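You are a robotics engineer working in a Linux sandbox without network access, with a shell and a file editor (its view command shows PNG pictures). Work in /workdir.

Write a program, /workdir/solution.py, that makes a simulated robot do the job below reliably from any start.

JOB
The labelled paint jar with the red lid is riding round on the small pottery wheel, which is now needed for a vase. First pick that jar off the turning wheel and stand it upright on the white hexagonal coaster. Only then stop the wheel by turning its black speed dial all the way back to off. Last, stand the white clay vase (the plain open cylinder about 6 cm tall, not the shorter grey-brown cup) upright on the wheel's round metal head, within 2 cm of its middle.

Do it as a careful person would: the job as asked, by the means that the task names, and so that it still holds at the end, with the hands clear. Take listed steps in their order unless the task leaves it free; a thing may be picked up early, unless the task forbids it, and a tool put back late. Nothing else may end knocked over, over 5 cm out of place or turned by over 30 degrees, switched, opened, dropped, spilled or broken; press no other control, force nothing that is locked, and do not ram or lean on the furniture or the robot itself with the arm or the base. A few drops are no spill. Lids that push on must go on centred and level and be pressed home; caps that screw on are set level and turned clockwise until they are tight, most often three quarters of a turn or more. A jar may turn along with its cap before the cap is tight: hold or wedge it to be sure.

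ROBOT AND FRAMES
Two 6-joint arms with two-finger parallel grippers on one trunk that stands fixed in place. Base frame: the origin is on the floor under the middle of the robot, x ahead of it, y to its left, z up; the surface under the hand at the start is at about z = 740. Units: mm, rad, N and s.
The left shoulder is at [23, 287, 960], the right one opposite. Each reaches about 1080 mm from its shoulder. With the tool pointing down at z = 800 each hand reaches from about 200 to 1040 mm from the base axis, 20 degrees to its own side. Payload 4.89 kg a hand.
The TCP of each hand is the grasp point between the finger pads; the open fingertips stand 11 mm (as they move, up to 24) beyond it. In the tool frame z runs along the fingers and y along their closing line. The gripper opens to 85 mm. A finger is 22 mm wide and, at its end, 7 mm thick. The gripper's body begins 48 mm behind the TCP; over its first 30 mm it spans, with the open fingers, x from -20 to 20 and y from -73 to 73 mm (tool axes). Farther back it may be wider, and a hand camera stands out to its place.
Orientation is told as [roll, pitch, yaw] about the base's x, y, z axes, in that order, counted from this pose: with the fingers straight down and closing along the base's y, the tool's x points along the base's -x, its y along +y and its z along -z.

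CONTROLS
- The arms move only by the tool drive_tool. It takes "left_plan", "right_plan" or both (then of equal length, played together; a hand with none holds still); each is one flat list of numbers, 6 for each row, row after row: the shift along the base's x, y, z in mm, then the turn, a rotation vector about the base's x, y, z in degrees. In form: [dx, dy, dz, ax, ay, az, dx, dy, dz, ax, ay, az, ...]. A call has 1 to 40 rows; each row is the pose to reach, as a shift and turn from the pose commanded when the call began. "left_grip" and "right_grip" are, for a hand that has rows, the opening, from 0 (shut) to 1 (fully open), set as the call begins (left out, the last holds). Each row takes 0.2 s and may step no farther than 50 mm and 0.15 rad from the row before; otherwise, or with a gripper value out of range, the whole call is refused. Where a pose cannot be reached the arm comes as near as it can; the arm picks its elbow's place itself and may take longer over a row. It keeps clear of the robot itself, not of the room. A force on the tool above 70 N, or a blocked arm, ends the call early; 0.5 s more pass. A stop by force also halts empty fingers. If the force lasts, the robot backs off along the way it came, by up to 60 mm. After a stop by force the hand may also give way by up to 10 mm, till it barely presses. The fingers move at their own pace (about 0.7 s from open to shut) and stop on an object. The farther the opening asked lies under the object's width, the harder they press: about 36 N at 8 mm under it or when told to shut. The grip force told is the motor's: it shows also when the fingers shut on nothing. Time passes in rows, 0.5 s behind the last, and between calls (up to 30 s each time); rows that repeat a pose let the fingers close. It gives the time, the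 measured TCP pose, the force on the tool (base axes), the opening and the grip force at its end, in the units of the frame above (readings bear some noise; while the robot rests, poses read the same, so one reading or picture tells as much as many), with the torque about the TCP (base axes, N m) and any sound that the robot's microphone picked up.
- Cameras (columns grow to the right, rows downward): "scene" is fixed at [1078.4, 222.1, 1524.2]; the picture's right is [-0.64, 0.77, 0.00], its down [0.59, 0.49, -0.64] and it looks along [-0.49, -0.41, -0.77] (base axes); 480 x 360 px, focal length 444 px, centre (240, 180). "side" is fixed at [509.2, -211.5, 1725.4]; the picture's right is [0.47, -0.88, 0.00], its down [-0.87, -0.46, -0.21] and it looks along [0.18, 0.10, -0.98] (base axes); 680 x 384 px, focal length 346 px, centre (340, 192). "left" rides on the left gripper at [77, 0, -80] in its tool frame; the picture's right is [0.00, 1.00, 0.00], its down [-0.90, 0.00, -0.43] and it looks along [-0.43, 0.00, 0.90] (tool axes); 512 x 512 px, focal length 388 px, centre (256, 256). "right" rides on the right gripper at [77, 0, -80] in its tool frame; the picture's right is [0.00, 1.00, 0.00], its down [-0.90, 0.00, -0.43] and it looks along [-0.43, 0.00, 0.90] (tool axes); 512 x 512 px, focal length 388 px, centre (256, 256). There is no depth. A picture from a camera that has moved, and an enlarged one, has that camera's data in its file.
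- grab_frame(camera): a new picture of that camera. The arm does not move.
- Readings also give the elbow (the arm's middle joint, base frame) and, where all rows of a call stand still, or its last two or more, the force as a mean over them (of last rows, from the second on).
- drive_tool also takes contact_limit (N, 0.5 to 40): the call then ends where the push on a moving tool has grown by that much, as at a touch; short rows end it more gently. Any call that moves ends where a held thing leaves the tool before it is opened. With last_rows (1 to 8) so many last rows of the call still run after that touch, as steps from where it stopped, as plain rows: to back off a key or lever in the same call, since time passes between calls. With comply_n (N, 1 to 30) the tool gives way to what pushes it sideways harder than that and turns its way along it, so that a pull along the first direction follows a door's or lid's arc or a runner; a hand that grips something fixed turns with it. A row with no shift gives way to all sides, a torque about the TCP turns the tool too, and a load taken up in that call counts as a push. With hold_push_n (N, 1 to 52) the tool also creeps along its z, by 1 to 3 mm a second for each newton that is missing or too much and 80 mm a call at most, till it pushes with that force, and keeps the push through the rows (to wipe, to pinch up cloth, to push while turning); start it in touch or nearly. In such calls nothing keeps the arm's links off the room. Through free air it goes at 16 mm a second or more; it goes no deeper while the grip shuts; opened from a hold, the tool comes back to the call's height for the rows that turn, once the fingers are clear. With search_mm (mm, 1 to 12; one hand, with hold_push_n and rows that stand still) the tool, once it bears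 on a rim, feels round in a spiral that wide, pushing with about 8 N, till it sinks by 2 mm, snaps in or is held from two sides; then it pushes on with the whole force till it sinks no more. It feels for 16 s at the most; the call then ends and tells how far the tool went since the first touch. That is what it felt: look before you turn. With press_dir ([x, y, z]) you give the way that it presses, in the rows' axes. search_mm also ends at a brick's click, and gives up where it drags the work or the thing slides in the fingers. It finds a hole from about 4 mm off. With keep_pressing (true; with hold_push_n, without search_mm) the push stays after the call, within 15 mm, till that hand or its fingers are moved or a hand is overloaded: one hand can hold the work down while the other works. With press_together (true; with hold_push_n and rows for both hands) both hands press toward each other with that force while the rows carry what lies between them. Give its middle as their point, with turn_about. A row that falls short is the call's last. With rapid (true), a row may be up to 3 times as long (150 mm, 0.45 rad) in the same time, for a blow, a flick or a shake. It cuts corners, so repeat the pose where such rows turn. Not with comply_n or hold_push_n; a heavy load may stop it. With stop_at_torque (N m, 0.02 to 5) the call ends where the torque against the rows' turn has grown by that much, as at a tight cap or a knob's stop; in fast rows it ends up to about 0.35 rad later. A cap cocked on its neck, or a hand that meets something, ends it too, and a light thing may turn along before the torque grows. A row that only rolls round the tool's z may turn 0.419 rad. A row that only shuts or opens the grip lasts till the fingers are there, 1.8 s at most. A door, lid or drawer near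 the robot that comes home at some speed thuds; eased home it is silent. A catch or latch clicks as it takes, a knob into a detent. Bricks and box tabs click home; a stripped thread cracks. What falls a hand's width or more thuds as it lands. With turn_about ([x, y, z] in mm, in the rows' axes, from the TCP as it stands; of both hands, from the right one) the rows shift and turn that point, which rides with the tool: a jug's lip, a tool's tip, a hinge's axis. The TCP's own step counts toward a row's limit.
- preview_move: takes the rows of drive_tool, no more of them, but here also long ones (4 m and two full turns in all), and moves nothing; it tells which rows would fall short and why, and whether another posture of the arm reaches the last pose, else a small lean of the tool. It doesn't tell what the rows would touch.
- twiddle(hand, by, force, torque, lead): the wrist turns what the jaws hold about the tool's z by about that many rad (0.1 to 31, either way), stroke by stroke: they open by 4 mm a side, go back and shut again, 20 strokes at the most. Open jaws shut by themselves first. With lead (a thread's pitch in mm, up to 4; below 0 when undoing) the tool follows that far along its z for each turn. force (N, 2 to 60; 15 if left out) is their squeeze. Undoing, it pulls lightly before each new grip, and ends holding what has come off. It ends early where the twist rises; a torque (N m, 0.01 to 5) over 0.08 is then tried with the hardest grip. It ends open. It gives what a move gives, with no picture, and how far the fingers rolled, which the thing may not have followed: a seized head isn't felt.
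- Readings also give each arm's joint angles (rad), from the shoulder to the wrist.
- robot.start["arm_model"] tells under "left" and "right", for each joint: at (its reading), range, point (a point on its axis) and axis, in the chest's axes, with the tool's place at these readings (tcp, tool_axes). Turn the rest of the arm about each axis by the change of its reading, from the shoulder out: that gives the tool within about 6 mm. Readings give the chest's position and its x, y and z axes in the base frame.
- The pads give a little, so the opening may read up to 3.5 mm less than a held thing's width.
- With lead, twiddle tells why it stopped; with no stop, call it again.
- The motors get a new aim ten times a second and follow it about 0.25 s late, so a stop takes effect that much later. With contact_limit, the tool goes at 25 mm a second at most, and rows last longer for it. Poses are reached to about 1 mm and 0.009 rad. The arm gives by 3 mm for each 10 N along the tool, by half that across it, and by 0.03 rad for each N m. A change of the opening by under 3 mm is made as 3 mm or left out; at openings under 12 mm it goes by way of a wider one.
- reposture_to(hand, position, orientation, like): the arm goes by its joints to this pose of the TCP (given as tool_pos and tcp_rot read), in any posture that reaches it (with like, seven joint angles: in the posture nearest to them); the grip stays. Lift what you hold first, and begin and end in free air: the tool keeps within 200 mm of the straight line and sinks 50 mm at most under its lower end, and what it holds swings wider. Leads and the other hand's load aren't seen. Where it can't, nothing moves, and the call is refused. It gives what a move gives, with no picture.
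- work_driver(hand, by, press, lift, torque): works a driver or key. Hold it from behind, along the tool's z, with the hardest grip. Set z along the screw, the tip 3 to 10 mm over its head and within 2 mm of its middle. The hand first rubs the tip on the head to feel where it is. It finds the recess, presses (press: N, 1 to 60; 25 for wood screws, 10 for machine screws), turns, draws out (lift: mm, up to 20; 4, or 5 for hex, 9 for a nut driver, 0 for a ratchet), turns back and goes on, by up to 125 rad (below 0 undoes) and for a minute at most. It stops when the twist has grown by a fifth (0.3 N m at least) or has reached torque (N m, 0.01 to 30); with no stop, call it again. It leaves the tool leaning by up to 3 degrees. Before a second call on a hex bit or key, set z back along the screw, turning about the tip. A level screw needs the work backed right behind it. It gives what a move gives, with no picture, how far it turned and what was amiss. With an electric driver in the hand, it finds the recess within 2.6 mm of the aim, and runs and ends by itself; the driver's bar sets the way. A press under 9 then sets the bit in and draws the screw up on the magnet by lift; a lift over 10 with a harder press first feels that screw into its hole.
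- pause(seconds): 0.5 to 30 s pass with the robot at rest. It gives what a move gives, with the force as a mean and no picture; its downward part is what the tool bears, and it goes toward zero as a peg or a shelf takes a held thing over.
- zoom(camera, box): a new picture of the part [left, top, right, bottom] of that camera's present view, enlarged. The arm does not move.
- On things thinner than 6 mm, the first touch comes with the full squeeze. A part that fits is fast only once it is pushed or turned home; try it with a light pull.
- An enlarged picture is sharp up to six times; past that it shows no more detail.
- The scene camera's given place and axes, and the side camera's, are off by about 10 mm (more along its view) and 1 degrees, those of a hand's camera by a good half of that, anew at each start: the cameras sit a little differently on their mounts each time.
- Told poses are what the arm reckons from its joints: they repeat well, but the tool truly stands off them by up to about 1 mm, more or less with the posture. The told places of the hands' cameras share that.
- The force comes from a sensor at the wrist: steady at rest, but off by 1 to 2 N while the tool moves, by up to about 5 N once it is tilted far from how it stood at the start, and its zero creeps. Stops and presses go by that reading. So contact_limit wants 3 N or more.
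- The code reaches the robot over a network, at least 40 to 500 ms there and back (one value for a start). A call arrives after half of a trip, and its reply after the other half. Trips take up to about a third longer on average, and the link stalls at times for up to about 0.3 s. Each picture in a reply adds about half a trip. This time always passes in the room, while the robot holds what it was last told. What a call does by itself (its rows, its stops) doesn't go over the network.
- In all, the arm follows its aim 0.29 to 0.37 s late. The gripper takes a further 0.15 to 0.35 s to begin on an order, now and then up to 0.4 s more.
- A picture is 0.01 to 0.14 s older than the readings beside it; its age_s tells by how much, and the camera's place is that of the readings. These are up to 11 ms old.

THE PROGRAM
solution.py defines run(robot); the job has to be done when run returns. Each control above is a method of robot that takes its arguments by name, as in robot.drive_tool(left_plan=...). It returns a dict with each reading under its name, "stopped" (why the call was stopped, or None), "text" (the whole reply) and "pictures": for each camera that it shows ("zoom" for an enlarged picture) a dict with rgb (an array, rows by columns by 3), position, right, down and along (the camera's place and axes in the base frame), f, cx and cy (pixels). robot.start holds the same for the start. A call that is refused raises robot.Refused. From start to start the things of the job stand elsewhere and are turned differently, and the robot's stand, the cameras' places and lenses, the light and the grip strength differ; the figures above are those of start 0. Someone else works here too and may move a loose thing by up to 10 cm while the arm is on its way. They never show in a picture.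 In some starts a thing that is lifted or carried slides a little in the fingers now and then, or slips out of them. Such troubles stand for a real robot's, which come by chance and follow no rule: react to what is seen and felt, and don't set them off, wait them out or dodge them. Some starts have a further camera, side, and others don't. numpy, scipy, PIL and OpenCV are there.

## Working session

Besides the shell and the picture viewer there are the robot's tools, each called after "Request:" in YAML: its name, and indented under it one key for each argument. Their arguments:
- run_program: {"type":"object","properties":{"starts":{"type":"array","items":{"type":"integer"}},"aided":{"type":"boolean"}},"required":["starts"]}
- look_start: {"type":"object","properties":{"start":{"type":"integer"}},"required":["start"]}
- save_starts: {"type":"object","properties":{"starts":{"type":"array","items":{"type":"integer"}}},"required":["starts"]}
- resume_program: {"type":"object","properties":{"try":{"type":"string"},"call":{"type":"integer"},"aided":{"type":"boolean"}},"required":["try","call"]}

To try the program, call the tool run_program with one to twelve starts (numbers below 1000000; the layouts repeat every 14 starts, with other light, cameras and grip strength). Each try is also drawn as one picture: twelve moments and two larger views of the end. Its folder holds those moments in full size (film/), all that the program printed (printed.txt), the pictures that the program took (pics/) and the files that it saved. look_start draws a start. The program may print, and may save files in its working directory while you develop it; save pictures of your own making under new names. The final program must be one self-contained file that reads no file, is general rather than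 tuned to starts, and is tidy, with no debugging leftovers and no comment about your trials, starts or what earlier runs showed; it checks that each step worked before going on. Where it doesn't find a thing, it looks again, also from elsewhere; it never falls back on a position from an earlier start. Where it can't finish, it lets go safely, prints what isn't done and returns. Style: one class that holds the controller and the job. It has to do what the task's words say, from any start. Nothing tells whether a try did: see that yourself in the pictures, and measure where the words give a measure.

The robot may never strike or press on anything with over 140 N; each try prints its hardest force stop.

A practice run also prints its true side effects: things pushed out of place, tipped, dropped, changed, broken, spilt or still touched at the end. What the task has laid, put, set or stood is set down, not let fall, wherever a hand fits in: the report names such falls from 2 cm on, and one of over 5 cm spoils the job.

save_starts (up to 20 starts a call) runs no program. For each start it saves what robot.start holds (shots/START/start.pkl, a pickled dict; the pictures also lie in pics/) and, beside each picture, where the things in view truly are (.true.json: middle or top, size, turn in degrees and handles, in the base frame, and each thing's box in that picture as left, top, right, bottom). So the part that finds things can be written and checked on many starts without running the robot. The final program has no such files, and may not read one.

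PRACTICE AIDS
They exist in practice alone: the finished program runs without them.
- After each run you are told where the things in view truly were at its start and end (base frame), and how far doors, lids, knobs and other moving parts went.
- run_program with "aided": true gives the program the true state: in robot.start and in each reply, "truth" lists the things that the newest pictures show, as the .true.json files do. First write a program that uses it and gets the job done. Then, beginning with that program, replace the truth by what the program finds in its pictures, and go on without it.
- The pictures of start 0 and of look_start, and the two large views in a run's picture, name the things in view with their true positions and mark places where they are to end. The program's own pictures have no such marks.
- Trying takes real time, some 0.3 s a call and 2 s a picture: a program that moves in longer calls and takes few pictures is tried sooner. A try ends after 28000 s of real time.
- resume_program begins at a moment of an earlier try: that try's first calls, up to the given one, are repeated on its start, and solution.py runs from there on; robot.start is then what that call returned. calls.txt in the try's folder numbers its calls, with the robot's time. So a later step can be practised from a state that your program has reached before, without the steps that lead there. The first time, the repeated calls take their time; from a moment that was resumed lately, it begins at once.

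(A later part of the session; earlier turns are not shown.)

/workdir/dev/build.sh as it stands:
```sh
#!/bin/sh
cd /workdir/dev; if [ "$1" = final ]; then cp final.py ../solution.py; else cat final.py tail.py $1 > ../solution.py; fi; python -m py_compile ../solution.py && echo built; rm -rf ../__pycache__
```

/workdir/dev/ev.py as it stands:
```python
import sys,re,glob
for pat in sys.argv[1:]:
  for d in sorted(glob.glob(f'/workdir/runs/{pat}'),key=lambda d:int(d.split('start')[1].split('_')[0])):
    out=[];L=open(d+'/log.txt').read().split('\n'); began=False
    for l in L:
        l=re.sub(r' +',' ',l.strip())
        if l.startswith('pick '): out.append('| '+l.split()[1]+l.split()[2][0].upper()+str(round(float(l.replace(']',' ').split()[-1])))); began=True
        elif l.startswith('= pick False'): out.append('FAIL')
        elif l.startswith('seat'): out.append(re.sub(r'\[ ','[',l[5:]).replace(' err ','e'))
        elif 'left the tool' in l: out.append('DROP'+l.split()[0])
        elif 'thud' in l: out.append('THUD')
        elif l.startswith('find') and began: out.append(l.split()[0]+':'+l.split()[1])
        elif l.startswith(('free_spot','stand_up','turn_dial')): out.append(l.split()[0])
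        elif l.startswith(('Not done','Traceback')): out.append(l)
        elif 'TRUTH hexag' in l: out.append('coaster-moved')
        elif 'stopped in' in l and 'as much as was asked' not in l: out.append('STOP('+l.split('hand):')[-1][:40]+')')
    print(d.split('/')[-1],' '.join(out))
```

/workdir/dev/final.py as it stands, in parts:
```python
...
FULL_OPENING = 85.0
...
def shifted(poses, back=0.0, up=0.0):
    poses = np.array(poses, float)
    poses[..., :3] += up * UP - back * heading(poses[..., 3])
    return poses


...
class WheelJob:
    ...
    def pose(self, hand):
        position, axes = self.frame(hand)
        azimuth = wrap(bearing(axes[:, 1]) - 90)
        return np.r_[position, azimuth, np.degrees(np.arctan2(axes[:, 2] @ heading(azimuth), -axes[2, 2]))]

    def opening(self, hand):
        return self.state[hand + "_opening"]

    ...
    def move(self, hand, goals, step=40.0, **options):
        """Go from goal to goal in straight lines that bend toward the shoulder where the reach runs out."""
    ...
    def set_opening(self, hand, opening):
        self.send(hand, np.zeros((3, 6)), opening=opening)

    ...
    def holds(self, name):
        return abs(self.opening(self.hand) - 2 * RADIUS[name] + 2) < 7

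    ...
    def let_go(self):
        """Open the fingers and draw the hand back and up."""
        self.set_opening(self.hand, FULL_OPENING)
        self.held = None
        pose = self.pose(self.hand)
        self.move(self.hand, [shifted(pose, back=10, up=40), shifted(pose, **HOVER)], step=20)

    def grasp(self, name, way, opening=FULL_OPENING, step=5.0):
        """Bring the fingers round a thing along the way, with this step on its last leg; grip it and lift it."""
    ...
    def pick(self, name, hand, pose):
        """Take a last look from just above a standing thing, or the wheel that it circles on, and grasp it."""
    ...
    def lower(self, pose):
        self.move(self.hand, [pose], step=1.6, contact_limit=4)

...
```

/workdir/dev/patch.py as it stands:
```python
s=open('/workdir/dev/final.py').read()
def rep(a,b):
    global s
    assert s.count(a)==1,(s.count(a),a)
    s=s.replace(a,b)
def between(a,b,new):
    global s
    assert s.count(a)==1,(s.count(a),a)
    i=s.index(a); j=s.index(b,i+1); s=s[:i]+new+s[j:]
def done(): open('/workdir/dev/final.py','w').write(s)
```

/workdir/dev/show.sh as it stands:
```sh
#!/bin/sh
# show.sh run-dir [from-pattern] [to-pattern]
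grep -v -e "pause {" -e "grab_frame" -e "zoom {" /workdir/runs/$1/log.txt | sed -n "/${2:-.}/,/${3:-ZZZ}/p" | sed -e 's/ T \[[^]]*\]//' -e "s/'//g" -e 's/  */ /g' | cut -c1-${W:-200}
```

```bash
cd /workdir && python dev/ev.py '020_*'; sh dev/show.sh 020_start33 "^pick" "stop_wheel"; echo; sh dev/show.sh 019_start33 "^pick" "find_lying"
```

```text
020_start33 | jarL40 [-4.4 23.9]e[3.8 -1.3] turn_dial STOP( the torque grew by the amount asked hea) | vaseL0
pick jar left [751.1 579.8 876.4 23.9 40. ]
 #21 t=42.8 l rows=12 {left_grip: 1.0} -> [714.5 563.8 946.8 23.7 39.9] F [ 0.4 -0.6 0.7] open 85.2 0.1 
 search wheel z 842 [(0.79, [750.8, 580.2]), (0.58, [750.3, 576.1])] err [0.8 0.2]
 #24 t=49.1 l rows=20 {contact_limit: 8, left_grip: 0.93} -> [694.7 555. 876.1 24.1 39.9] F [ 0.1 -0.6 1.2] open 79.2 0.1 
 #25 t=57.9 l rows=40 {contact_limit: 8} -> [704.6 559.8 876.8 24.2 40. ] F [ 0.3 -0.7 0.9] open 79.2 0.1 
 #26 t=66.7 l rows=40 {contact_limit: 8} -> [716.3 564. 876.2 24.2 40. ] F [-0.2 -0.9 0.7] open 79.2 0.0 
 #27 t=75.5 l rows=40 {contact_limit: 8} -> [727.3 569.1 875.8 24.2 40. ] F [ 0. -0.6 0.8] open 79.2 0.0 
 TRUTH orbit 14.1
 #28 t=84.2 l rows=39 {contact_limit: 8} -> [737.5 574.1 876.6 23.7 40. ] F [ 0.2 -0.7 0.5] open 79.2 0.0 
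 TRUTH orbit 11.7
 #29 t=92.8 l rows=39 {contact_limit: 8} -> [747.7 578.7 876.5 23.7 40. ] F [ 0.1 -0.8 0.7] open 79.2 0.1 
 TRUTH orbit 12.0
 #30 t=94.8 l rows=3 {left_grip: 0.0} -> [747.7 578.6 876.8 23.6 40.1] F [-0.2 -0.9 0.6] open 53.2 26.5 
 TRUTH orbit 8.9
 #31 t=96.7 l rows=5 {} -> [747.9 578.8 906.8 23.7 39.9] F [ 0.3 -0.4 -0.2] open 53.2 27.3 
 TRUTH red paint jar [742. 576. 902.] tilt 1 now None
 = pick True
set_down jar [370.1 382.2 781.4 63.5 40. ]
 #32 t=101.3 l rows=19 {} -> [370. 382.2 831.1 63.6 40.2] F [ 0.3 -0.2 0.3] open 52.0 23.2 
 TRUTH red paint jar [366. 375. 823.] tilt 4 now None
aim_jar [370.1 382.2 781.4 63.5 40. ]
 seat [-4.4 23.9] err [ 3.8 -1.3]
 search coaster z 747 [(0.99, [370.5, 381.4]), (0.38, [325.2, 468.5])] err [ 0.5 -0.6]
 = aim_jar [372.5 385.4 786.5 63.3 40. ]
 #35 t=106.0 l rows=11 {contact_limit: 6} -> [372.7 385.3 798.7 63.6 40.2] F [-0.1 -0.2 0.5] open 52.0 23.2 
 TRUTH red paint jar [369. 378. 791.] tilt 4 now None
 #36 t=109.0 l rows=38 {contact_limit: 4} -> [372.9 386. 785.8 63.1 39.7] F [ 0.1 -0.3 1.7] open 52.0 23.6 stopped in row 11 (left hand): the force on the tool changed by as much as was asked 
 TRUTH red paint jar [369. 378. 778.] tilt 4 now None
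let_go
 #37 t=110.8 l rows=3 {left_grip: 1.0} -> [372.9 385.9 785.8 63.1 39.7] F [ 0.4 -0.1 1.4] open 85.2 0.1 
 TRUTH red paint jar [370. 379. 777.] tilt 0 now None
 #38 t=113.4 l rows=9 {} -> [354.1 349.5 855.6 63.1 40.1] F [ 0.4 -0.1 0.7] open 85.2 0.1 
 #39 t=117.2 l rows=15 {left_grip: 1.0} -> [389.9 391.7 960. 19.4 -6.3] F [-0.6 0.4 -0.2] open 85.2 0.1 
 search jar z 810 [(1.0, [369.2, 379.5]), (0.17, [265.4, 465.5])] err [-0.8 0.5]
 search coaster z 747 [(0.9, [369.3, 382.7]), (0.49, [325.4, 469.2])] err [-0.7 0.7]
stop_wheel
pick vase left [318.8 619.9 781. 61.9 0. ]
 #59 t=156.9 l rows=8 {left_grip: 1.0} -> [299.9 584.3 851. 61.7 -0. ] F [-0.5 0.5 -0.2] open 84.8 0.0 
 search vase z 800 [(0.99, [319.8, 620.4]), (0.83, [322.3, 620.1])] err [0.8 1.4]
 #62 t=161.9 l rows=13 {contact_limit: 8, left_grip: 1.0} -> [319.1 620.7 819.4 62.2 -0.1] F [-0.5 -0.2 0.1] open 84.8 0.1 
 #63 t=164.7 l rows=10 {contact_limit: 8} -> [319.1 619.9 779.9 61.7 0.1] F [-0.5 0.3 0.2] open 84.8 0.1 
 #64 t=166.7 l rows=3 {left_grip: 0.0} -> [319.1 619.9 780. 61.7 0.2] F [-0.8 0.2 2.8] open 45.6 26.8 
 #65 t=168.5 l rows=5 {} -> [319.1 619.7 809.4 61.7 0.1] F [-0.4 0.4 -1.1] open 45.6 26.4 
 TRUTH dry clay vase [319. 619. 801.] tilt 0 now None
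 = pick True
set_down vase [751.1 579.8 883. 23.9 0. ]
 #66 t=172.9 l rows=18 {} -> [751.6 580.2 932.9 23.8 0. ] F [-0.1 0.3 -1.1] open 44.8 25.4 
 TRUTH dry clay vase [752. 580. 927.] tilt 3 now None
 #67 t=176.0 l rows=11 {contact_limit: 6} -> [751.1 580. 895.5 23.9 0. ] F [-0.6 0.3 -0.7] open 44.8 25.4 
 TRUTH dry clay vase [751. 580. 890.] tilt 3 now None
 #68 t=179.1 l rows=38 {contact_limit: 4} -> [751.3 580.4 879.9 23.9 0. ] F [-0.3 0.3 0.8] open 44.8 25.4 stopped in row 12 (left hand): the force on the tool changed by as much as was asked 
 TRUTH dry clay vase [752. 580. 874.] tilt 3 now None
let_go
 #69 t=181.1 l rows=3 {left_grip: 1.0} -> [751.1 579.9 879.8 23.9 0.1] F [-0.5 0.6 -0.1] open 84.8 0.1 
 TRUTH dry clay vase [752. 579. 873.] tilt 0 now None
 #70 t=183.8 l rows=9 {} -> [714.6 563.1 949.8 23.9 0.1] F [-0.1 0.3 -0.1] open 84.8 0.1 
 #71 t=186.0 l rows=7 {left_grip: 1.0} -> [ 772.7 590.4 1025. 24.2 -6.2] F [-0.8 0.4 -0.6] open 84.8 0.1 
 search vase z 905 [(1.0, [751.5, 580.0]), (0.59, [820.6, 595.9])] err [-0.5 1. ]
transfer jar coaster
 #74 t=191.8 l rows=16 {left_grip: 1.0} -> [386.1 384.9 960.6 18. -6. ] F [-0.7 0.4 0.1] open 84.8 0.0 
 search jar z 810 [(1.0, [369.2, 379.4]), (0.19, [282.4, 466.8])] err [-0.8 0.4]
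 search coaster z 747 [(0.9, [369.5, 381.9]), (0.47, [325.4, 469.4])] err [-0.5 -0.1]
park left
 #77 t=196.4 l rows=10 {left_grip: 1.0} -> [ 420.3 480.5 1090.6 0.2 0.1] F [-0.2 0.2 -0.1] open 84.8 0.1 

pick jar left [750.9 580.1 876.4 24. 40. ]
 #21 t=45.3 l rows=12 {left_grip: 1.0} -> [714.4 563.5 946.5 24. 39.9] F [ 0.3 -0.3 0.8] open 85.2 0.1 
 search wheel z 842 [(0.8, [751.3, 580.5]), (0.61, [750.6, 576.4])] err [1.3 0.5]
 #24 t=51.5 l rows=19 {contact_limit: 8, left_grip: 0.93} -> [696. 556. 876.4 23.9 40.4] F [ 0.2 -0.4 0.5] open 79.2 0.1 
 #25 t=60.1 l rows=39 {contact_limit: 8} -> [706. 560.6 876.2 23.9 40.4] F [-0.1 -0.7 0.9] open 79.2 0.0 
 #26 t=68.8 l rows=39 {contact_limit: 8} -> [717.7 565.3 876.3 24. 39.9] F [-0.3 -0.4 0.9] open 79.2 0.0 
 #27 t=77.3 l rows=39 {contact_limit: 8} -> [727.6 570.2 875.7 24. 39.9] F [ 0. -0.6 0.8] open 79.2 0.0 
 TRUTH orbit 13.3
 #28 t=85.7 l rows=38 {contact_limit: 8} -> [738. 574.1 876.6 24. 39.9] F [ 0. -0.7 0.7] open 79.2 0.0 
 TRUTH orbit 12.0
 #29 t=94.1 l rows=38 {contact_limit: 8} -> [748.2 578.9 876.2 24. 39.9] F [-0.2 -0.5 0.7] open 79.2 0.1 
 TRUTH orbit 12.0
 #30 t=96.1 l rows=3 {left_grip: 0.0} -> [748.1 578.8 876.5 24. 39.9] F [-0.2 -1. 0.8] open 53.6 26.8 
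 TRUTH orbit 6.3
 #31 t=98.6 l rows=5 {} -> [748.2 578.8 906.9 23.9 39.9] F [ 0.3 -0.9 3.1] open 50.4 25.9 
 TRUTH orbit 6.3
 = pick True
set_down jar [369.8 382.2 781.4 63.5 40. ]
 #32 t=100.9 l rows=19 {} -> [582.3 492.6 923.7 41.3 39.9] F [ 0.4 -0.2 1. ] open 20.0 2.2 stopped in row 8 (left hand): the held thing left the tool 
 TRUTH red paint jar [504. 525. 774.] tilt 179 now None
let_go
 #33 t=103.3 l rows=3 {left_grip: 1.0} -> [582.3 492.5 923.9 41.3 39.9] F [ 0.1 -0.5 1. ] open 85.2 0.1 
 TRUTH red paint jar [491. 523. 773.] tilt 180 now None
 #34 t=105.9 l rows=9 {} -> [552.3 466.3 993.6 41.3 39.9] F [ 0.6 -0.2 0.7] open 85.2 0.0 
 #35 t=108.9 l rows=11 {left_grip: 1.0} -> [597.2 498.5 959.8 22.6 -5.9] F [-0.4 0.1 -0.2] open 85.2 0.1 
 search jar z 803 [(0.48, [496.5, 513.2]), (0.22, [519.3, 486.1])] err [ 5.5 -9.8]
find_lying jar [582.3 492.6 803.4]
```

```bash
cd /workdir && cat dev/lifts.py; python dev/lifts.py '009_*' '01*' '02*' | cut -c1-210
```

```text
import re,glob,sys
for d in sorted(sum((glob.glob(f'runs/{p}') for p in sys.argv[1:]),[])):
    try: L=[re.sub(r' +',' ',l.strip()) for l in open(d+'/log.txt')]
    except: continue
    ev=None
    for i,l in enumerate(L+['let_go']):
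        m=re.match(r'#(\d+) t=([\d.]+) . rows=(\d+) (\{.*\}) -> \[(.*?)\] F \[(.*?)\] T \[.*?\] open ([\d.]+) ([\d.]+)(.*)',l)
        if m:
            z=float(m[5].split()[2]); o=float(m[7]); fz=float(m[6].split()[2])
            if "grip': 0.0" in m[4] and o>30: ev=[f"{d[5:]} #{m[1]} o{o} f{m[8]} Fz{fz:+.1f}"]; z0=z; odd=False; o0=o; tz=None
            elif ev is not None:
                ev.append(f"| {z-z0:+.0f} o{o} Fz{fz:+.1f}"+(' LEFT r'+re.search(r'row (\d+)',m[9])[1]+'/'+m[3] if 'left the tool' in m[9] else '')); odd|=abs(o-o0)>1; zc=z
        elif ev is not None and len(ev)>1 and (m:=re.match(r'TRUTH (red paint jar|dry clay vase) \[(.*?)\] tilt (\d+)',l)):
            rel=float(m[2].split()[2])-zc; ev.append(f'({rel:.0f},t{m[3]})'); odd|=rel<-16
        elif l.startswith('let_go') and ev:
            if odd: print(' '.join(ev)[:230])
            ev=None
009_start10 #60 o46.5 f30.9 Fz+1.5 | +30 o46.5 Fz-0.7 (-10,t0) | +172 o46.0 Fz-0.6 (-18,t2) | +125 o46.0 Fz+0.5 (-19,t2) | +112 o46.0 Fz+1.6 (-19,t2)
009_start4 #27 o53.5 f43.0 Fz+0.3 | +30 o53.5 Fz-0.9 (-6,t0) | +42 o0.0 Fz+0.1 LEFT r9/17 (-149,t2)
009_start7 #93 o46.5 f22.0 Fz-0.8 | +30 o45.6 Fz-1.7 | +69 o45.6 Fz-1.5 (-39,t1) | +44 o45.3 Fz-1.5 (-37,t1) | +28 o45.3 Fz-0.5 (-37,t1)
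009_start8 #43 o52.8 f30.0 Fz+0.4 | +30 o52.8 Fz-2.2 (-6,t1) | +127 o0.0 Fz+0.5 LEFT r7/10 (-133,t1)
009_start8 #107 o52.0 f29.8 Fz+0.6 | +30 o50.4 Fz-0.6 (-36,t1) | +70 o50.4 Fz-0.7 (-36,t1) | +42 o50.4 Fz-0.2 (-36,t0) | +30 o50.4 Fz+1.2 (-36,t1)
012_start18 #27 o52.8 f38.9 Fz+2.5 | +30 o52.8 Fz-1.1 (-7,t1) | +46 o52.8 Fz-1.4 (-7,t0) | -69 o50.4 Fz+18.3 (17,t97) | -69 o50.4 Fz+1.6
013_start10 #157 o53.6 f33.7 Fz+1.1 | +0 o53.6 Fz+1.4 | +0 o85.1 Fz+1.4
013_start4 #157 o53.5 f42.7 Fz-0.5 | +0 o53.5 Fz+1.9 | -1 o85.3 Fz-0.4
014_start10 #4 o52.0 f33.1 Fz+1.3 | +0 o52.0 Fz+1.7 | +0 o85.1 Fz+1.5
014_start4 #7 o52.5 f43.3 Fz-0.2 | +0 o52.5 Fz+0.1 | +0 o85.3 Fz+0.3
014_start5 #4 o53.6 f32.8 Fz+2.2 | +0 o53.6 Fz+3.0 | -1 o84.8 Fz-0.1
014_start6 #4 o52.8 f22.6 Fz-0.4 | +0 o52.8 Fz-0.5 | -0 o85.2 Fz+0.6
015_start5 #4 o53.2 f33.3 Fz-0.2 | +6 o52.0 Fz+0.0 | +6 o52.0 Fz+10.7
018_start29 #32 o53.6 f33.6 Fz-0.4 | +30 o50.4 Fz-1.6 (-29,t0) | -45 o50.4 Fz-0.6 (-29,t0) | -60 o50.4 Fz-0.6 (-29,t0) | -71 o50.4 Fz+1.3 (-29,t0)
018_start30 #67 o45.9 f44.8 Fz+0.7 | +30 o45.9 Fz-0.8 (-9,t0) | +153 o45.6 Fz-0.1 (-22,t2) | +116 o45.6 Fz+2.3 (-22,t2) | +116 o45.6 Fz+1.1
018_start41 #32 o52.4 f37.8 Fz-2.5 | +30 o51.7 Fz-3.2 (-25,t9) | -45 o51.7 Fz-1.4 (-26,t8) | +81 o52.1 Fz-2.4 (-24,t8) | +152 o52.1 Fz-2.4 (-25,t8) | +152 o52.1 Fz-2.5 (-25,t8) | +152 o52.1 Fz-2.1 (-25,t8) | +1
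019_start33 #30 o53.6 f26.8 Fz+0.8 | +30 o50.4 Fz+3.1 | +47 o20.0 Fz+1.0 LEFT r8/19 (-150,t179)
019_start41 #31 o52.8 f38.0 Fz-1.0 | +29 o52.8 Fz-2.8 (-5,t0) | -45 o51.7 Fz-1.6 (-10,t2) | -77 o51.7 Fz-2.0 (-10,t2) | -91 o51.7 Fz-0.2 (-9,t2)
020_start33 #30 o53.2 f26.5 Fz+0.6 | +30 o53.2 Fz-0.2 (-5,t1) | -46 o52.0 Fz+0.3 (-8,t4) | -78 o52.0 Fz+0.5 (-8,t4) | -91 o52.0 Fz+1.7 (-8,t4)
```

```bash
cd /workdir/dev && cat > p6.py <<'E'
from patch import *
between('    def grasp(','    def pick(','''    def grasp(self, name, way, opening=FULL_OPENING, step=5.0):
        """Bring the fingers round a thing along the way, with this step on its last leg; grip it and lift it."""
        hand = self.hand
        if not (self.move(hand, way[:-1], step=5, opening=opening, contact_limit=8)
                or self.move(hand, way[-1:], step=step, contact_limit=8)):
            self.set_opening(hand, 0)
        if self.holds(name):
            self.held, pose, width = name, self.pose(hand), self.opening(hand)
            self.move(hand, [shifted(pose, up=30)], step=10)
            if self.opening(hand) > width - 1.4:
                return True
            if self.holds(name):  # It has slid to a narrower part: put it back.
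                self.lower(pose)
        self.let_go()
        return False

''')
done()
E
python p6.py && sh build.sh exp26.py
```

```text
built
```

Request:
run_program:
  starts: [37,38,39,40]
  aided: true

```text
start 37: the program ran to its end; ended at 385 s after 156 calls; force stops 0; side effects: red paint tipped; picture: runs/021_start37/film.png
truly, at the start (base frame, mm): red paint jar middle [1020.0, -37.0, 872.0], turned 57.0 degrees; hexagonal clay coaster middle [581.0, -73.0, 743.0], turned 53.0 degrees; wheel speed dial middle [937.0, 25.0, 794.0], turned to 60.0 degrees (shut 0.0, open 120.0); dry clay vase middle [1019.0, 385.0, 771.0], turned -16.0 degrees; clay roller middle [590.0, -407.0, 765.0], turned -135.0 degrees; water bowl middle [750.0, -417.0, 768.0], turned -135.0 degrees; water jug middle [891.0, -332.0, 812.0], turned 115.0 degrees; water sprayer trigger middle [979.0, -251.0, 920.0], turned to -0.0 degrees (shut 0.0, open 20.0); lump of soft clay middle [533.0, -343.0, 766.0]; unpainted clay star middle [758.0, -229.0, 752.0], turned -135.0 degrees; round clay coaster middle [619.0, -230.0, 743.0], turned -135.0 degrees; art brush middle [810.0, -589.0, 866.0], turned -117.0 degrees; art brush middle [840.0, -571.0, 864.0], turned -40.0 degrees; canvas board middle [548.0, -364.0, 746.0], turned -135.0 degrees; art brush middle [838.0, -584.0, 866.0], turned -37.0 degrees; art brush middle [822.0, -592.0, 866.0], turned -85.0 degrees
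truly, at the end (base frame, mm): red paint jar middle [836.0, -90.0, 775.0], turned 143.0 degrees; hexagonal clay coaster middle [581.0, -73.0, 743.0], turned 53.0 degrees; wheel speed dial middle [937.0, 25.0, 794.0], turned to 60.0 degrees (shut 0.0, open 120.0); dry clay vase middle [1019.0, 385.0, 771.0], turned -16.0 degrees; top of the wheel head top [1011.0, -49.0, 842.0], turned 2.0 degrees; red paint jar lid middle [818.0, -110.0, 774.0], turned 143.0 degrees; damp clay cup middle [870.0, -125.0, 774.0], turned -157.0 degrees; damp clay bowl middle [808.0, -171.0, 762.0], turned -135.0 degrees; ware board middle [778.0, -134.0, 744.0], turned -135.0 degrees; damp clay tile middle [798.0, -55.0, 752.0], turned -135.0 degrees; unpainted clay star middle [758.0, -229.0, 752.0], turned -135.0 degrees; wheel head middle [1011.0, -50.0, 838.0], turned to 141256.7 degrees (shut 0.0, open 180.0); water sprayer trigger middle [979.0, -251.0, 920.0], turned to -0.0 degrees (shut 0.0, open 20.0); mini pottery wheel middle [990.0, -29.0, 787.0], turned -135.0 degrees; water jug middle [891.0, -332.0, 812.0], turned 115.0 degrees; round clay coaster middle [619.0, -230.0, 743.0], turned -135.0 degrees
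truly, parts that move: wheel speed dial turns from 0 (shut) to 120 (open) degrees: 60 at the start, 60 to 60 on the way, 60 at the end; water sprayer trigger turns from 0 (shut) to 20 (open) degrees: -0 at the start, -0 to -0 on the way, -0 at the end; wheel head turns from 0 (shut) to 180 (open) degrees: 14965.1 at the start, 14965.1 to 141257 on the way, 141257 at the end; kitchen scale tare button slides from 0 (shut) to 2 (open) mm: -0 at the start, -0 to -0 on the way, -0 at the end
Not done the jar is not on the middle of the coaster

start 38: the program ran to its end; ended at 136 s after 47 calls; force stops 0; side effects: red paint tipped; red paint was dropped, not set down; picture: runs/021_start38/film.png
truly, at the start (base frame, mm): red paint jar middle [989.0, -76.0, 872.0], turned 35.0 degrees; hexagonal clay coaster middle [637.0, -9.0, 743.0], turned 115.0 degrees; wheel speed dial middle [902.0, -11.0, 794.0], turned to 60.0 degrees (shut 0.0, open 120.0); dry clay vase middle [784.0, 63.0, 771.0], turned 11.0 degrees; top of the wheel head top [976.0, -85.0, 842.0], turned 45.0 degrees; round clay coaster middle [583.0, -266.0, 743.0], turned -135.0 degrees; unpainted clay star middle [723.0, -264.0, 752.0], turned -135.0 degrees; lump of soft clay middle [498.0, -379.0, 766.0]; damp clay bowl middle [772.0, -206.0, 762.0], turned -135.0 degrees; ware board middle [742.0, -170.0, 744.0], turned -135.0 degrees; canvas board middle [513.0, -400.0, 746.0], turned -135.0 degrees; clay roller middle [555.0, -442.0, 765.0], turned -135.0 degrees; damp clay tile middle [762.0, -90.0, 752.0], turned -135.0 degrees; damp clay cup middle [831.0, -145.0, 774.0], turned -135.0 degrees; water bowl middle [714.0, -453.0, 768.0], turned -135.0 degrees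; water sprayer trigger middle [944.0, -286.0, 920.0], turned to -0.0 degrees (shut 0.0, open 20.0)
truly, at the end (base frame, mm): red paint jar middle [850.0, 60.0, 767.0], turned -21.0 degrees; hexagonal clay coaster middle [637.0, -9.0, 743.0], turned 115.0 degrees; wheel speed dial middle [902.0, -11.0, 794.0], turned to 60.0 degrees (shut 0.0, open 120.0); dry clay vase middle [783.0, 64.0, 771.0], turned 12.0 degrees; top of the wheel head top [976.0, -85.0, 842.0], turned 74.0 degrees; red paint jar lid middle [859.0, 85.0, 766.0], turned -21.0 degrees; kitchen scale tare button middle [968.0, 142.0, 759.0], slid to -0.0 (shut 0.0, open 2.0); kitchen scale middle [1068.0, 120.0, 749.0], turned -135.0 degrees; wheel head middle [976.0, -85.0, 838.0], turned to 51688.7 degrees (shut 0.0, open 180.0); mini pottery wheel middle [955.0, -64.0, 787.0], turned -135.0 degrees; lump of soft clay middle [498.0, -379.0, 766.0]; clay roller middle [555.0, -442.0, 765.0], turned -135.0 degrees; canvas board middle [513.0, -400.0, 746.0], turned -135.0 degrees; pink sponge middle [484.0, -647.0, 756.0]; damp clay tile middle [762.0, -90.0, 752.0], turned -135.0 degrees; care card middle [569.0, -583.0, 740.0], its own corners [[499.0, -560.0, 740.0], [582.0, -656.0, 740.0], [640.0, -606.0, 740.0], [556.0, -511.0, 740.0]], 100% lying open
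truly, parts that move: wheel speed dial turns from 0 (shut) to 120 (open) degrees: 60 at the start, 60 to 60 on the way, 60 at the end; water sprayer trigger turns from 0 (shut) to 20 (open) degrees: -0 at the start, -0 to -0 on the way, -0 at the end; wheel head turns from 0 (shut) to 180 (open) degrees: 6184.7 at the start, 6184.7 to 51688.7 on the way, 51688.7 at the end; kitchen scale tare button slides from 0 (shut) to 2 (open) mm: -0 at the start, -0 to -0 on the way, -0 at the end; heat dial turns from 0 (shut) to 120 (open) degrees: 0 at the start, 0 to 0 on the way, 0 at the end
Not done no hand can bring the jar to its place

start 39: the program ran to its end; ended at 582 s after 238 calls; force stops 0; side effects: red paint tipped; damp cup was pushed out of place; red paint was dropped, not set down; picture: runs/021_start39/film.png
truly, at the start (base frame, mm): red paint jar middle [991.0, -82.0, 872.0], turned 10.0 degrees; hexagonal clay coaster middle [508.0, -68.0, 743.0], turned -90.0 degrees; wheel speed dial middle [902.0, -10.0, 794.0], turned to 60.0 degrees (shut 0.0, open 120.0); dry clay vase middle [617.0, 164.0, 771.0], turned 90.0 degrees; top of the wheel head top [976.0, -85.0, 842.0], turned 20.0 degrees; round clay coaster middle [583.0, -265.0, 743.0], turned -135.0 degrees; unpainted clay star middle [723.0, -264.0, 752.0], turned -135.0 degrees; damp clay bowl middle [772.0, -206.0, 762.0], turned -135.0 degrees; ware board middle [742.0, -170.0, 744.0], turned -135.0 degrees; lump of soft clay middle [498.0, -378.0, 766.0]; damp clay tile middle [762.0, -90.0, 752.0], turned -135.0 degrees; damp clay cup middle [831.0, -144.0, 774.0], turned -135.0 degrees; canvas board middle [513.0, -399.0, 746.0], turned -135.0 degrees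; clay roller middle [555.0, -442.0, 765.0], turned -135.0 degrees; water sprayer trigger middle [944.0, -286.0, 920.0], turned to -0.0 degrees (shut 0.0, open 20.0); water jug middle [856.0, -368.0, 812.0], turned 115.0 degrees
truly, at the end (base frame, mm): red paint jar middle [818.0, -108.0, 778.0], turned 104.0 degrees; hexagonal clay coaster middle [508.0, -68.0, 743.0], turned -90.0 degrees; wheel speed dial middle [902.0, -10.0, 794.0], turned to 60.0 degrees (shut 0.0, open 120.0); dry clay vase middle [617.0, 164.0, 771.0], turned 90.0 degrees; top of the wheel head top [976.0, -85.0, 842.0], turned 63.0 degrees; red paint jar lid middle [792.0, -114.0, 781.0], turned 104.0 degrees; damp clay cup middle [821.0, -157.0, 774.0], turned -73.0 degrees; damp clay tile middle [762.0, -90.0, 752.0], turned -135.0 degrees; ware board middle [743.0, -170.0, 744.0], turned -135.0 degrees; damp clay bowl middle [772.0, -206.0, 762.0], turned -135.0 degrees; unpainted clay star middle [723.0, -264.0, 752.0], turned -135.0 degrees; wheel head middle [976.0, -85.0, 838.0], turned to 212237.9 degrees (shut 0.0, open 180.0); mini pottery wheel middle [955.0, -64.0, 787.0], turned -135.0 degrees; water sprayer trigger middle [944.0, -286.0, 920.0], turned to -0.0 degrees (shut 0.0, open 20.0); round clay coaster middle [583.0, -265.0, 743.0], turned -135.0 degrees; water jug middle [856.0, -368.0, 812.0], turned 115.0 degrees
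truly, parts that move: wheel speed dial turns from 0 (shut) to 120 (open) degrees: 60 at the start, 60 to 60 on the way, 60 at the end; water sprayer trigger turns from 0 (shut) to 20 (open) degrees: -0 at the start, -0 to -0 on the way, -0 at the end; wheel head turns from 0 (shut) to 180 (open) degrees: 11617.1 at the start, 11617.1 to 212238 on the way, 212238 at the end; kitchen scale tare button slides from 0 (shut) to 2 (open) mm: -0 at the start, -0 to -0 on the way, -0 at the end
RESULT jar [504. -69. 777.] [508. -68. 743.]
Not done the jar is not on the middle of the coaster

start 40: the program ran to its end; ended at 274 s after 96 calls; force stops 0; side effects: red paint was dropped, not set down; picture: runs/021_start40/film.png
truly, at the start (base frame, mm): red paint jar middle [985.0, -72.0, 872.0], turned 57.0 degrees; hexagonal clay coaster middle [668.0, 124.0, 743.0], turned 154.0 degrees; wheel speed dial middle [902.0, -11.0, 794.0], turned to 60.0 degrees (shut 0.0, open 120.0); dry clay vase middle [886.0, 214.0, 771.0], turned 98.0 degrees; top of the wheel head top [976.0, -85.0, 842.0], turned 67.0 degrees; round clay coaster middle [583.0, -266.0, 743.0], turned -135.0 degrees; lump of soft clay middle [498.0, -379.0, 766.0]; unpainted clay star middle [723.0, -264.0, 752.0], turned -135.0 degrees; ware board middle [742.0, -170.0, 744.0], turned -135.0 degrees; damp clay bowl middle [772.0, -206.0, 762.0], turned -135.0 degrees; canvas board middle [513.0, -400.0, 746.0], turned -135.0 degrees; damp clay tile middle [762.0, -90.0, 752.0], turned -135.0 degrees; clay roller middle [555.0, -442.0, 765.0], turned -135.0 degrees; damp clay cup middle [831.0, -145.0, 774.0], turned -135.0 degrees; water bowl middle [714.0, -453.0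, 768.0], turned -135.0 degrees; water sprayer trigger middle [944.0, -286.0, 920.0], turned to -0.0 degrees (shut 0.0, open 20.0)
truly, at the end (base frame, mm): red paint jar middle [856.0, -4.0, 816.0], turned 29.0 degrees; hexagonal clay coaster middle [668.0, 124.0, 743.0], turned 154.0 degrees; wheel speed dial middle [902.0, -11.0, 794.0], turned to 60.0 degrees (shut 0.0, open 120.0); dry clay vase middle [886.0, 214.0, 771.0], turned 98.0 degrees; top of the wheel head top [976.0, -85.0, 842.0], turned -20.0 degrees; red paint jar lid middle [856.0, -4.0, 843.0], turned 29.0 degrees; wheel head middle [976.0, -85.0, 838.0], turned to 101275.1 degrees (shut 0.0, open 180.0); damp clay tile middle [762.0, -90.0, 752.0], turned -135.0 degrees; damp clay cup middle [831.0, -145.0, 774.0], turned -135.0 degrees; mini pottery wheel middle [955.0, -64.0, 787.0], turned -135.0 degrees; kitchen scale tare button middle [968.0, 142.0, 759.0], slid to -0.0 (shut 0.0, open 2.0); ware board middle [742.0, -170.0, 744.0], turned -135.0 degrees; damp clay bowl middle [772.0, -206.0, 762.0], turned -135.0 degrees; water sprayer trigger middle [944.0, -286.0, 920.0], turned to -0.0 degrees (shut 0.0, open 20.0); kitchen scale middle [1068.0, 120.0, 749.0], turned -135.0 degrees; unpainted clay star middle [723.0, -264.0, 752.0], turned -135.0 degrees
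truly, parts that move: wheel speed dial turns from 0 (shut) to 120 (open) degrees: 60 at the start, 60 to 60.3 on the way, 60 at the end; water sprayer trigger turns from 0 (shut) to 20 (open) degrees: -0 at the start, -0 to -0 on the way, -0 at the end; kitchen scale tare button slides from 0 (shut) to 2 (open) mm: -0 at the start, -0 to -0 on the way, -0 at the end; wheel head turns from 0 (shut) to 180 (open) degrees: 6317.9 at the start, 6317.9 to 101275 on the way, 101275 at the end; top drawer slides from 0 (shut) to 304 (open) mm: 0 at the start, 0 to 0 on the way, 0 at the end
RESULT jar [666. 122. 777.] [668. 124. 743.]
Not done no hand can bring the jar to its place
```

```bash
cd /workdir && for s in 37 38; do echo "== $s"; W=170 sh dev/show.sh 021_start$s "INJECT" | head -75; done
```

```text
== 37
INJECT jar 80 of 428
 #33 t=112.6 r rows=6 {} -> [927. -52.9 930.7 15.1 40.9] F [ 1.9 -2.1 5.9] open 1.3 14.0 stopped in row 6 (right hand): the held thing left the tool 
 TRUTH red paint jar [919. -50. 869.] tilt 31 now None
 #34 t=114.2 r rows=4 {right_grip: 0.72} -> [867.5 -57.2 920.5 16.1 40. ] F [ 0.9 -1.1 0.5] open 61.1 0.0 
 TRUTH red paint jar [837. -90. 776.] tilt 90 now None
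 TRUTH damp clay cup [ 865. -132. 774.] tilt 0 now None
 #35 t=116.3 r rows=3 {right_grip: 0.0} -> [867.5 -57.2 920.6 16.1 40. ] F [ 1. -1.4 0.3] open 0.0 17.1 
let_go
 #36 t=118.7 r rows=3 {right_grip: 1.0} -> [867.5 -57.2 920.9 16.1 40. ] F [ 1. -1.3 0.4] open 85.3 0.1 
 #37 t=121.2 r rows=9 {} -> [828.8 -68.4 991.5 16.1 40. ] F [ 1. -1.7 0.3] open 85.3 0.1 
 #38 t=123.7 r rows=9 {right_grip: 1.0} -> [860.5 -59.2 959.2 15.4 2.8] F [-0.3 0.1 1.1] open 85.3 0.1 
 search jar z 803 [(0.58, [836.2, -90.9]), (0.47, [811.2, -111.1])] err [-0.8 -0.9]
find_fallen jar [867.5 -57.2 803.4]
 body jar [14] 0.94 [839.5 -93.2 771. ] -135 0.0 err [ 2.5 -3.2 -5. ]
 #41 t=132.3 r rows=17 {right_grip: 1.0} -> [ 784.6 23.6 1000.4 -64.9 22. ] F [-0.6 0.7 -0.1] open 85.3 0.0 
 #44 t=137.7 r rows=17 {right_grip: 1.0} -> [ 748.5 -184.5 999.2 45. 22. ] F [ 0.1 -0.1 0.9] open 85.3 0.2 
 body jar [15, 16] 0.93 [839.5 -89.2 771. ] -135 0.0 err [ 2.5 0.8 -5. ]
 body jar [15, 16] 0.95 [838.2 -91.2 774.3] -129 0.0 err [ 1.2 -1.2 -1.7]
 = find_fallen (array([838.2, -91.2, 774.3]), array([-0.6, -0.8, 0. ]))
stand_up jar (array([838.2, -91.2, 774.3]), array([-0.6, -0.8, 0. ]))
free_spot jar
 #47 t=143.6 r rows=11 {right_grip: 1.0} -> [ 643.6 66.2 1029.9 29.6 -5.8] F [-0.8 0.5 0.5] open 85.3 0.0 
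 = free_spot [642.2 65.2 803.4]
 #50 t=149.0 r rows=17 {} -> [836.4 -93.9 851.7 51.2 54.8] F [ 1.9 -1.4 -0.5] open 85.3 0.1 
 #51 t=151.4 r rows=8 {contact_limit: 8, right_grip: 0.87} -> [836.3 -92.7 826.3 51.2 55.1] F [ 1.8 -1.9 0.6] open 74.3 0.1 
 #52 t=153.1 r rows=11 {contact_limit: 8} -> [836.7 -92.7 814.8 50.8 55.2] F [ 2. -2.3 -0.1] open 74.3 0.0 stopped in row 6 (right hand): the force on the tool changed by
 TRUTH damp clay cup [ 871. -126. 774.] tilt 0 now None
let_go
 #53 t=154.8 r rows=3 {right_grip: 1.0} -> [836.7 -92.8 815.1 50.7 55.2] F [ 2.2 -2.2 0.2] open 85.3 0.1 
 #54 t=157.4 r rows=9 {} -> [ 811.1 -123.8 884.9 50.7 55.2] F [ 2.2 -1.7 -0.5] open 85.3 0.1 
 #55 t=161.1 r rows=15 {right_grip: 1.0} -> [845.3 -89.3 959.9 13.8 -3.3] F [-0.7 0.6 0.6] open 85.3 0.1 
 search jar z 803 [(0.59, [834.7, -93.1]), (0.46, [810.6, -114.1])] err [-1.3 -3.1]
find_fallen jar [838.2 -91.2 801.3]
 body jar [18] 0.95 [838.2 -95.2 771. ] -135 0.0 err [ 2.2 -5.2 -4. ]
 #58 t=169.0 r rows=16 {right_grip: 1.0} -> [ 784.3 21.9 1000.4 -65. 22.1] F [-0.6 0.2 -0.1] open 85.3 0.0 
 #61 t=174.4 r rows=17 {right_grip: 1.0} -> [ 746.6 -186.5 1000.3 44.7 22. ] F [ 0.5 -0.5 0.4] open 85.3 0.1 
 body jar [19, 20] 0.94 [838.2 -95.2 771. ] -135 0.0 err [ 2.2 -5.2 -4. ]
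 body jar [19, 20] 0.95 [837.5 -92.5 773.7] -131 0.0 err [ 1.5 -2.5 -1.3]
 = find_fallen (array([837.5, -92.5, 773.7]), array([-0.7, -0.8, 0. ]))
stand_up jar (array([837.5, -92.5, 773.7]), array([-0.7, -0.8, 0. ]))
free_spot jar
 #64 t=180.3 r rows=11 {right_grip: 1.0} -> [ 643. 65.4 1029.4 29.9 -5.9] F [-0.2 0.2 0.3] open 85.3 0.0 
 = free_spot [642.2 65.2 803.4]
 #67 t=185.8 r rows=17 {} -> [836.2 -94.2 850.9 49. 55.1] F [ 2.1 -2.3 0.4] open 85.3 0.1 
 #68 t=188.3 r rows=8 {contact_limit: 8, right_grip: 0.87} -> [835.8 -94.5 826. 49. 54.9] F [ 1.9 -1.6 0.4] open 74.3 0.0 
 #69 t=190.8 r rows=12 {contact_limit: 8} -> [835.7 -95.2 799.1 48.9 55. ] F [ 2.8 -2.7 1.6] open 74.8 1.0 stopped in row 9 (right hand): the force on the tool changed by
let_go
 #70 t=192.5 r rows=3 {right_grip: 1.0} -> [835.5 -94.8 798.9 49. 55.1] F [ 2.1 -2. -0.2] open 85.3 0.1 
 #71 t=195.1 r rows=9 {} -> [ 809.3 -125.2 868.8 49. 55.1] F [ 2.4 -1.9 -0.1] open 85.3 0.0 
 #72 t=199.0 r rows=16 {right_grip: 1.0} -> [844.9 -90.3 959.7 13.6 -3.3] F [-0.5 0.9 -0.2] open 85.3 0.0 
 search jar z 803 [(0.61, [834.6, -91.8]), (0.46, [810.2, -113.7])] err [-1.4 -1.8]
find_fallen jar [837.5 -92.5 800.7]
 body jar [22] 0.94 [837.5 -92.5 771. ] -135 0.0 err [ 1.5 -2.5 -4. ]
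 #75 t=206.9 r rows=17 {right_grip: 1.0} -> [783. 24.2 999.9 -64.9 22.3] F [-0.1 0.3 0.4] open 85.3 0.0 
 #78 t=212.3 r rows=17 {right_grip: 1.0} -> [ 745.8 -183.5 1000.9 44.9 22. ] F [0.7 0. 0.9] open 85.3 0.0 
 body jar [23, 24] 0.95 [837.5 -92.5 775. ] -135 0.0 err [ 1.5 -2.5 0. ]
 body jar [23, 24] 0.95 [837.5 -92.5 773. ] -131 0.0 err [ 1.5 -2.5 -2. ]
 = find_fallen (array([837.5, -92.5, 773. ]), array([-0.7, -0.8, 0. ]))
stand_up jar (array([837.5, -92.5, 773. ]), array([-0.7, -0.8, 0. ]))
free_spot jar
 #81 t=219.5 r rows=11 {right_grip: 1.0} -> [ 643.7 65.5 1029.5 29.7 -6.2] F [-0.2 1.1 0.2] open 85.3 0.0 
 = free_spot [642.2 65.2 803.4]
 #84 t=225.0 r rows=17 {} -> [836.2 -94.2 850.3 48.8 55.2] F [ 1.8 -2.1 0.4] open 85.3 0.1 
 #85 t=227.3 r rows=8 {contact_limit: 8, right_grip: 0.87} -> [835.7 -94.6 824.9 49.4 55. ] F [ 1.8 -1.7 -0.1] open 74.3 0.0 
 #86 t=229.7 r rows=11 {contact_limit: 8} -> [835.9 -94.8 799.4 48.8 55.1] F [ 2.2 -1.8 1.2] open 74.3 0.7 stopped in row 9 (right hand): the force on the tool changed by
let_go
 #87 t=231.4 r rows=3 {right_grip: 1.0} -> [835.9 -94.9 799.5 48.9 55.1] F [ 2.6 -1.3 0. ] open 85.3 0.0 
 #88 t=233.9 r rows=9 {} -> [ 809.6 -125.2 868.8 48.8 55.1] F [ 2.4 -0.8 -0.4] open 85.3 0.2 
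 #89 t=237.9 r rows=16 {right_grip: 1.0} -> [844.2 -90.2 960.6 13.6 -3.2] F [-0.6 1.1 1.1] open 85.3 0.1 
 search jar z 803 [(0.59, [834.8, -91.4]), (0.46, [810.8, -114.0])] err [-1.2 -1.4]
find_fallen jar [837.5 -92.5 800. ]
 body jar [26] 0.95 [837.5 -92.5 771. ] -135 0.0 err [ 1.5 -2.5 -4. ]
 #92 t=245.7 r rows=16 {right_grip: 1.0} -> [783. 23.8 999.8 -65. 21.9] F [ 0. 0.4 -0.1] open 85.3 0.1 
 #95 t=251.1 r rows=17 {right_grip: 1.0} -> [ 746.3 -184.2 999.9 44.8 22.2] F [ 0.2 -1. 0.7] open 85.3 0.0 
 body jar [27, 28] 0.95 [837.5 -92.5 775. ] -135 0.0 err [ 1.5 -2.5 0. ]
== 38
INJECT jar 103 of 345
 #33 t=105.0 r rows=7 {} -> [871.8 -62.3 924.5 15.6 39.9] F [ 0.9 -1.7 -0.4] open 53.6 41.1 
 TRUTH red paint jar [887. -57. 920.] tilt 1 now None
 #34 t=106.5 r rows=4 {right_grip: 0.73} -> [814.1 -49.7 925.3 17.8 40. ] F [ 1.6 -1.2 -0.2] open 62.0 0.1 heard: thud
 TRUTH red paint jar [854. 56. 768.] tilt 94 now None
 #35 t=108.8 r rows=3 {right_grip: 0.0} -> [814.1 -49.6 925.4 17.8 40. ] F [ 1. -1.2 -0.2] open 0.0 30.4 
 TRUTH red paint jar [850. 60. 767.] tilt 93 now None
let_go
 #36 t=110.8 r rows=3 {right_grip: 1.0} -> [814.1 -49.6 925.4 17.8 40. ] F [ 1.2 -1.2 -0.1] open 85.2 0.1 
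 #37 t=113.3 r rows=9 {} -> [775.7 -62. 995.5 17.9 40. ] F [ 1.1 -1.3 -0.6] open 85.2 0.0 
 #38 t=116.0 r rows=10 {right_grip: 1.0} -> [821.9 -47.6 959.3 17.2 -3. ] F [ 0.3 0.7 -0.4] open 85.2 0.1 
 search jar z 803 [(0.63, [846.3, 58.1]), (0.55, [829.3, 20.7])] err [-3.7 -1.9]
find_fallen jar [814.1 -49.6 803.4]
 body jar [14] 0.91 [850.1 54.4 771. ] 75 0.0 err [ 0.1 -5.6 4. ]
 #41 t=123.7 r rows=14 {right_grip: 1.0} -> [ 817.1 -69.9 1000.4 74.9 22.1] F [ 0.7 -0.2 -0.3] open 85.2 0.0 
park right
 #44 t=129.8 r rows=21 {right_grip: 1.0} -> [ 419.8 -480.1 1090. 0.1 -0.2] F [ 0.1 0.5 -0.4] open 85.2 0.1 
 #45 t=134.8 l rows=21 {left_grip: 1.0} -> [ 883.1 178.7 1000.5 -105.2 22. ] F [0.7 0.4 0.7] open 85.2 0.1 
 body jar [15, 16] 0.83 [850.1 66.4 767. ] -105 0.0 err [0.1 6.4 0. ]
 body jar [15, 16] 0.9 [852.1 65.1 766.3] -113 0.0 err [ 2.1 5.1 -0.7]
 = find_fallen (array([852.1, 65.1, 766.3]), array([-0.4, -0.9, 0. ]))
stand_up jar (array([852.1, 65.1, 766.3]), array([-0.4, -0.9, 0. ]))
free_spot jar
Not done no hand can bring the jar to its place
```

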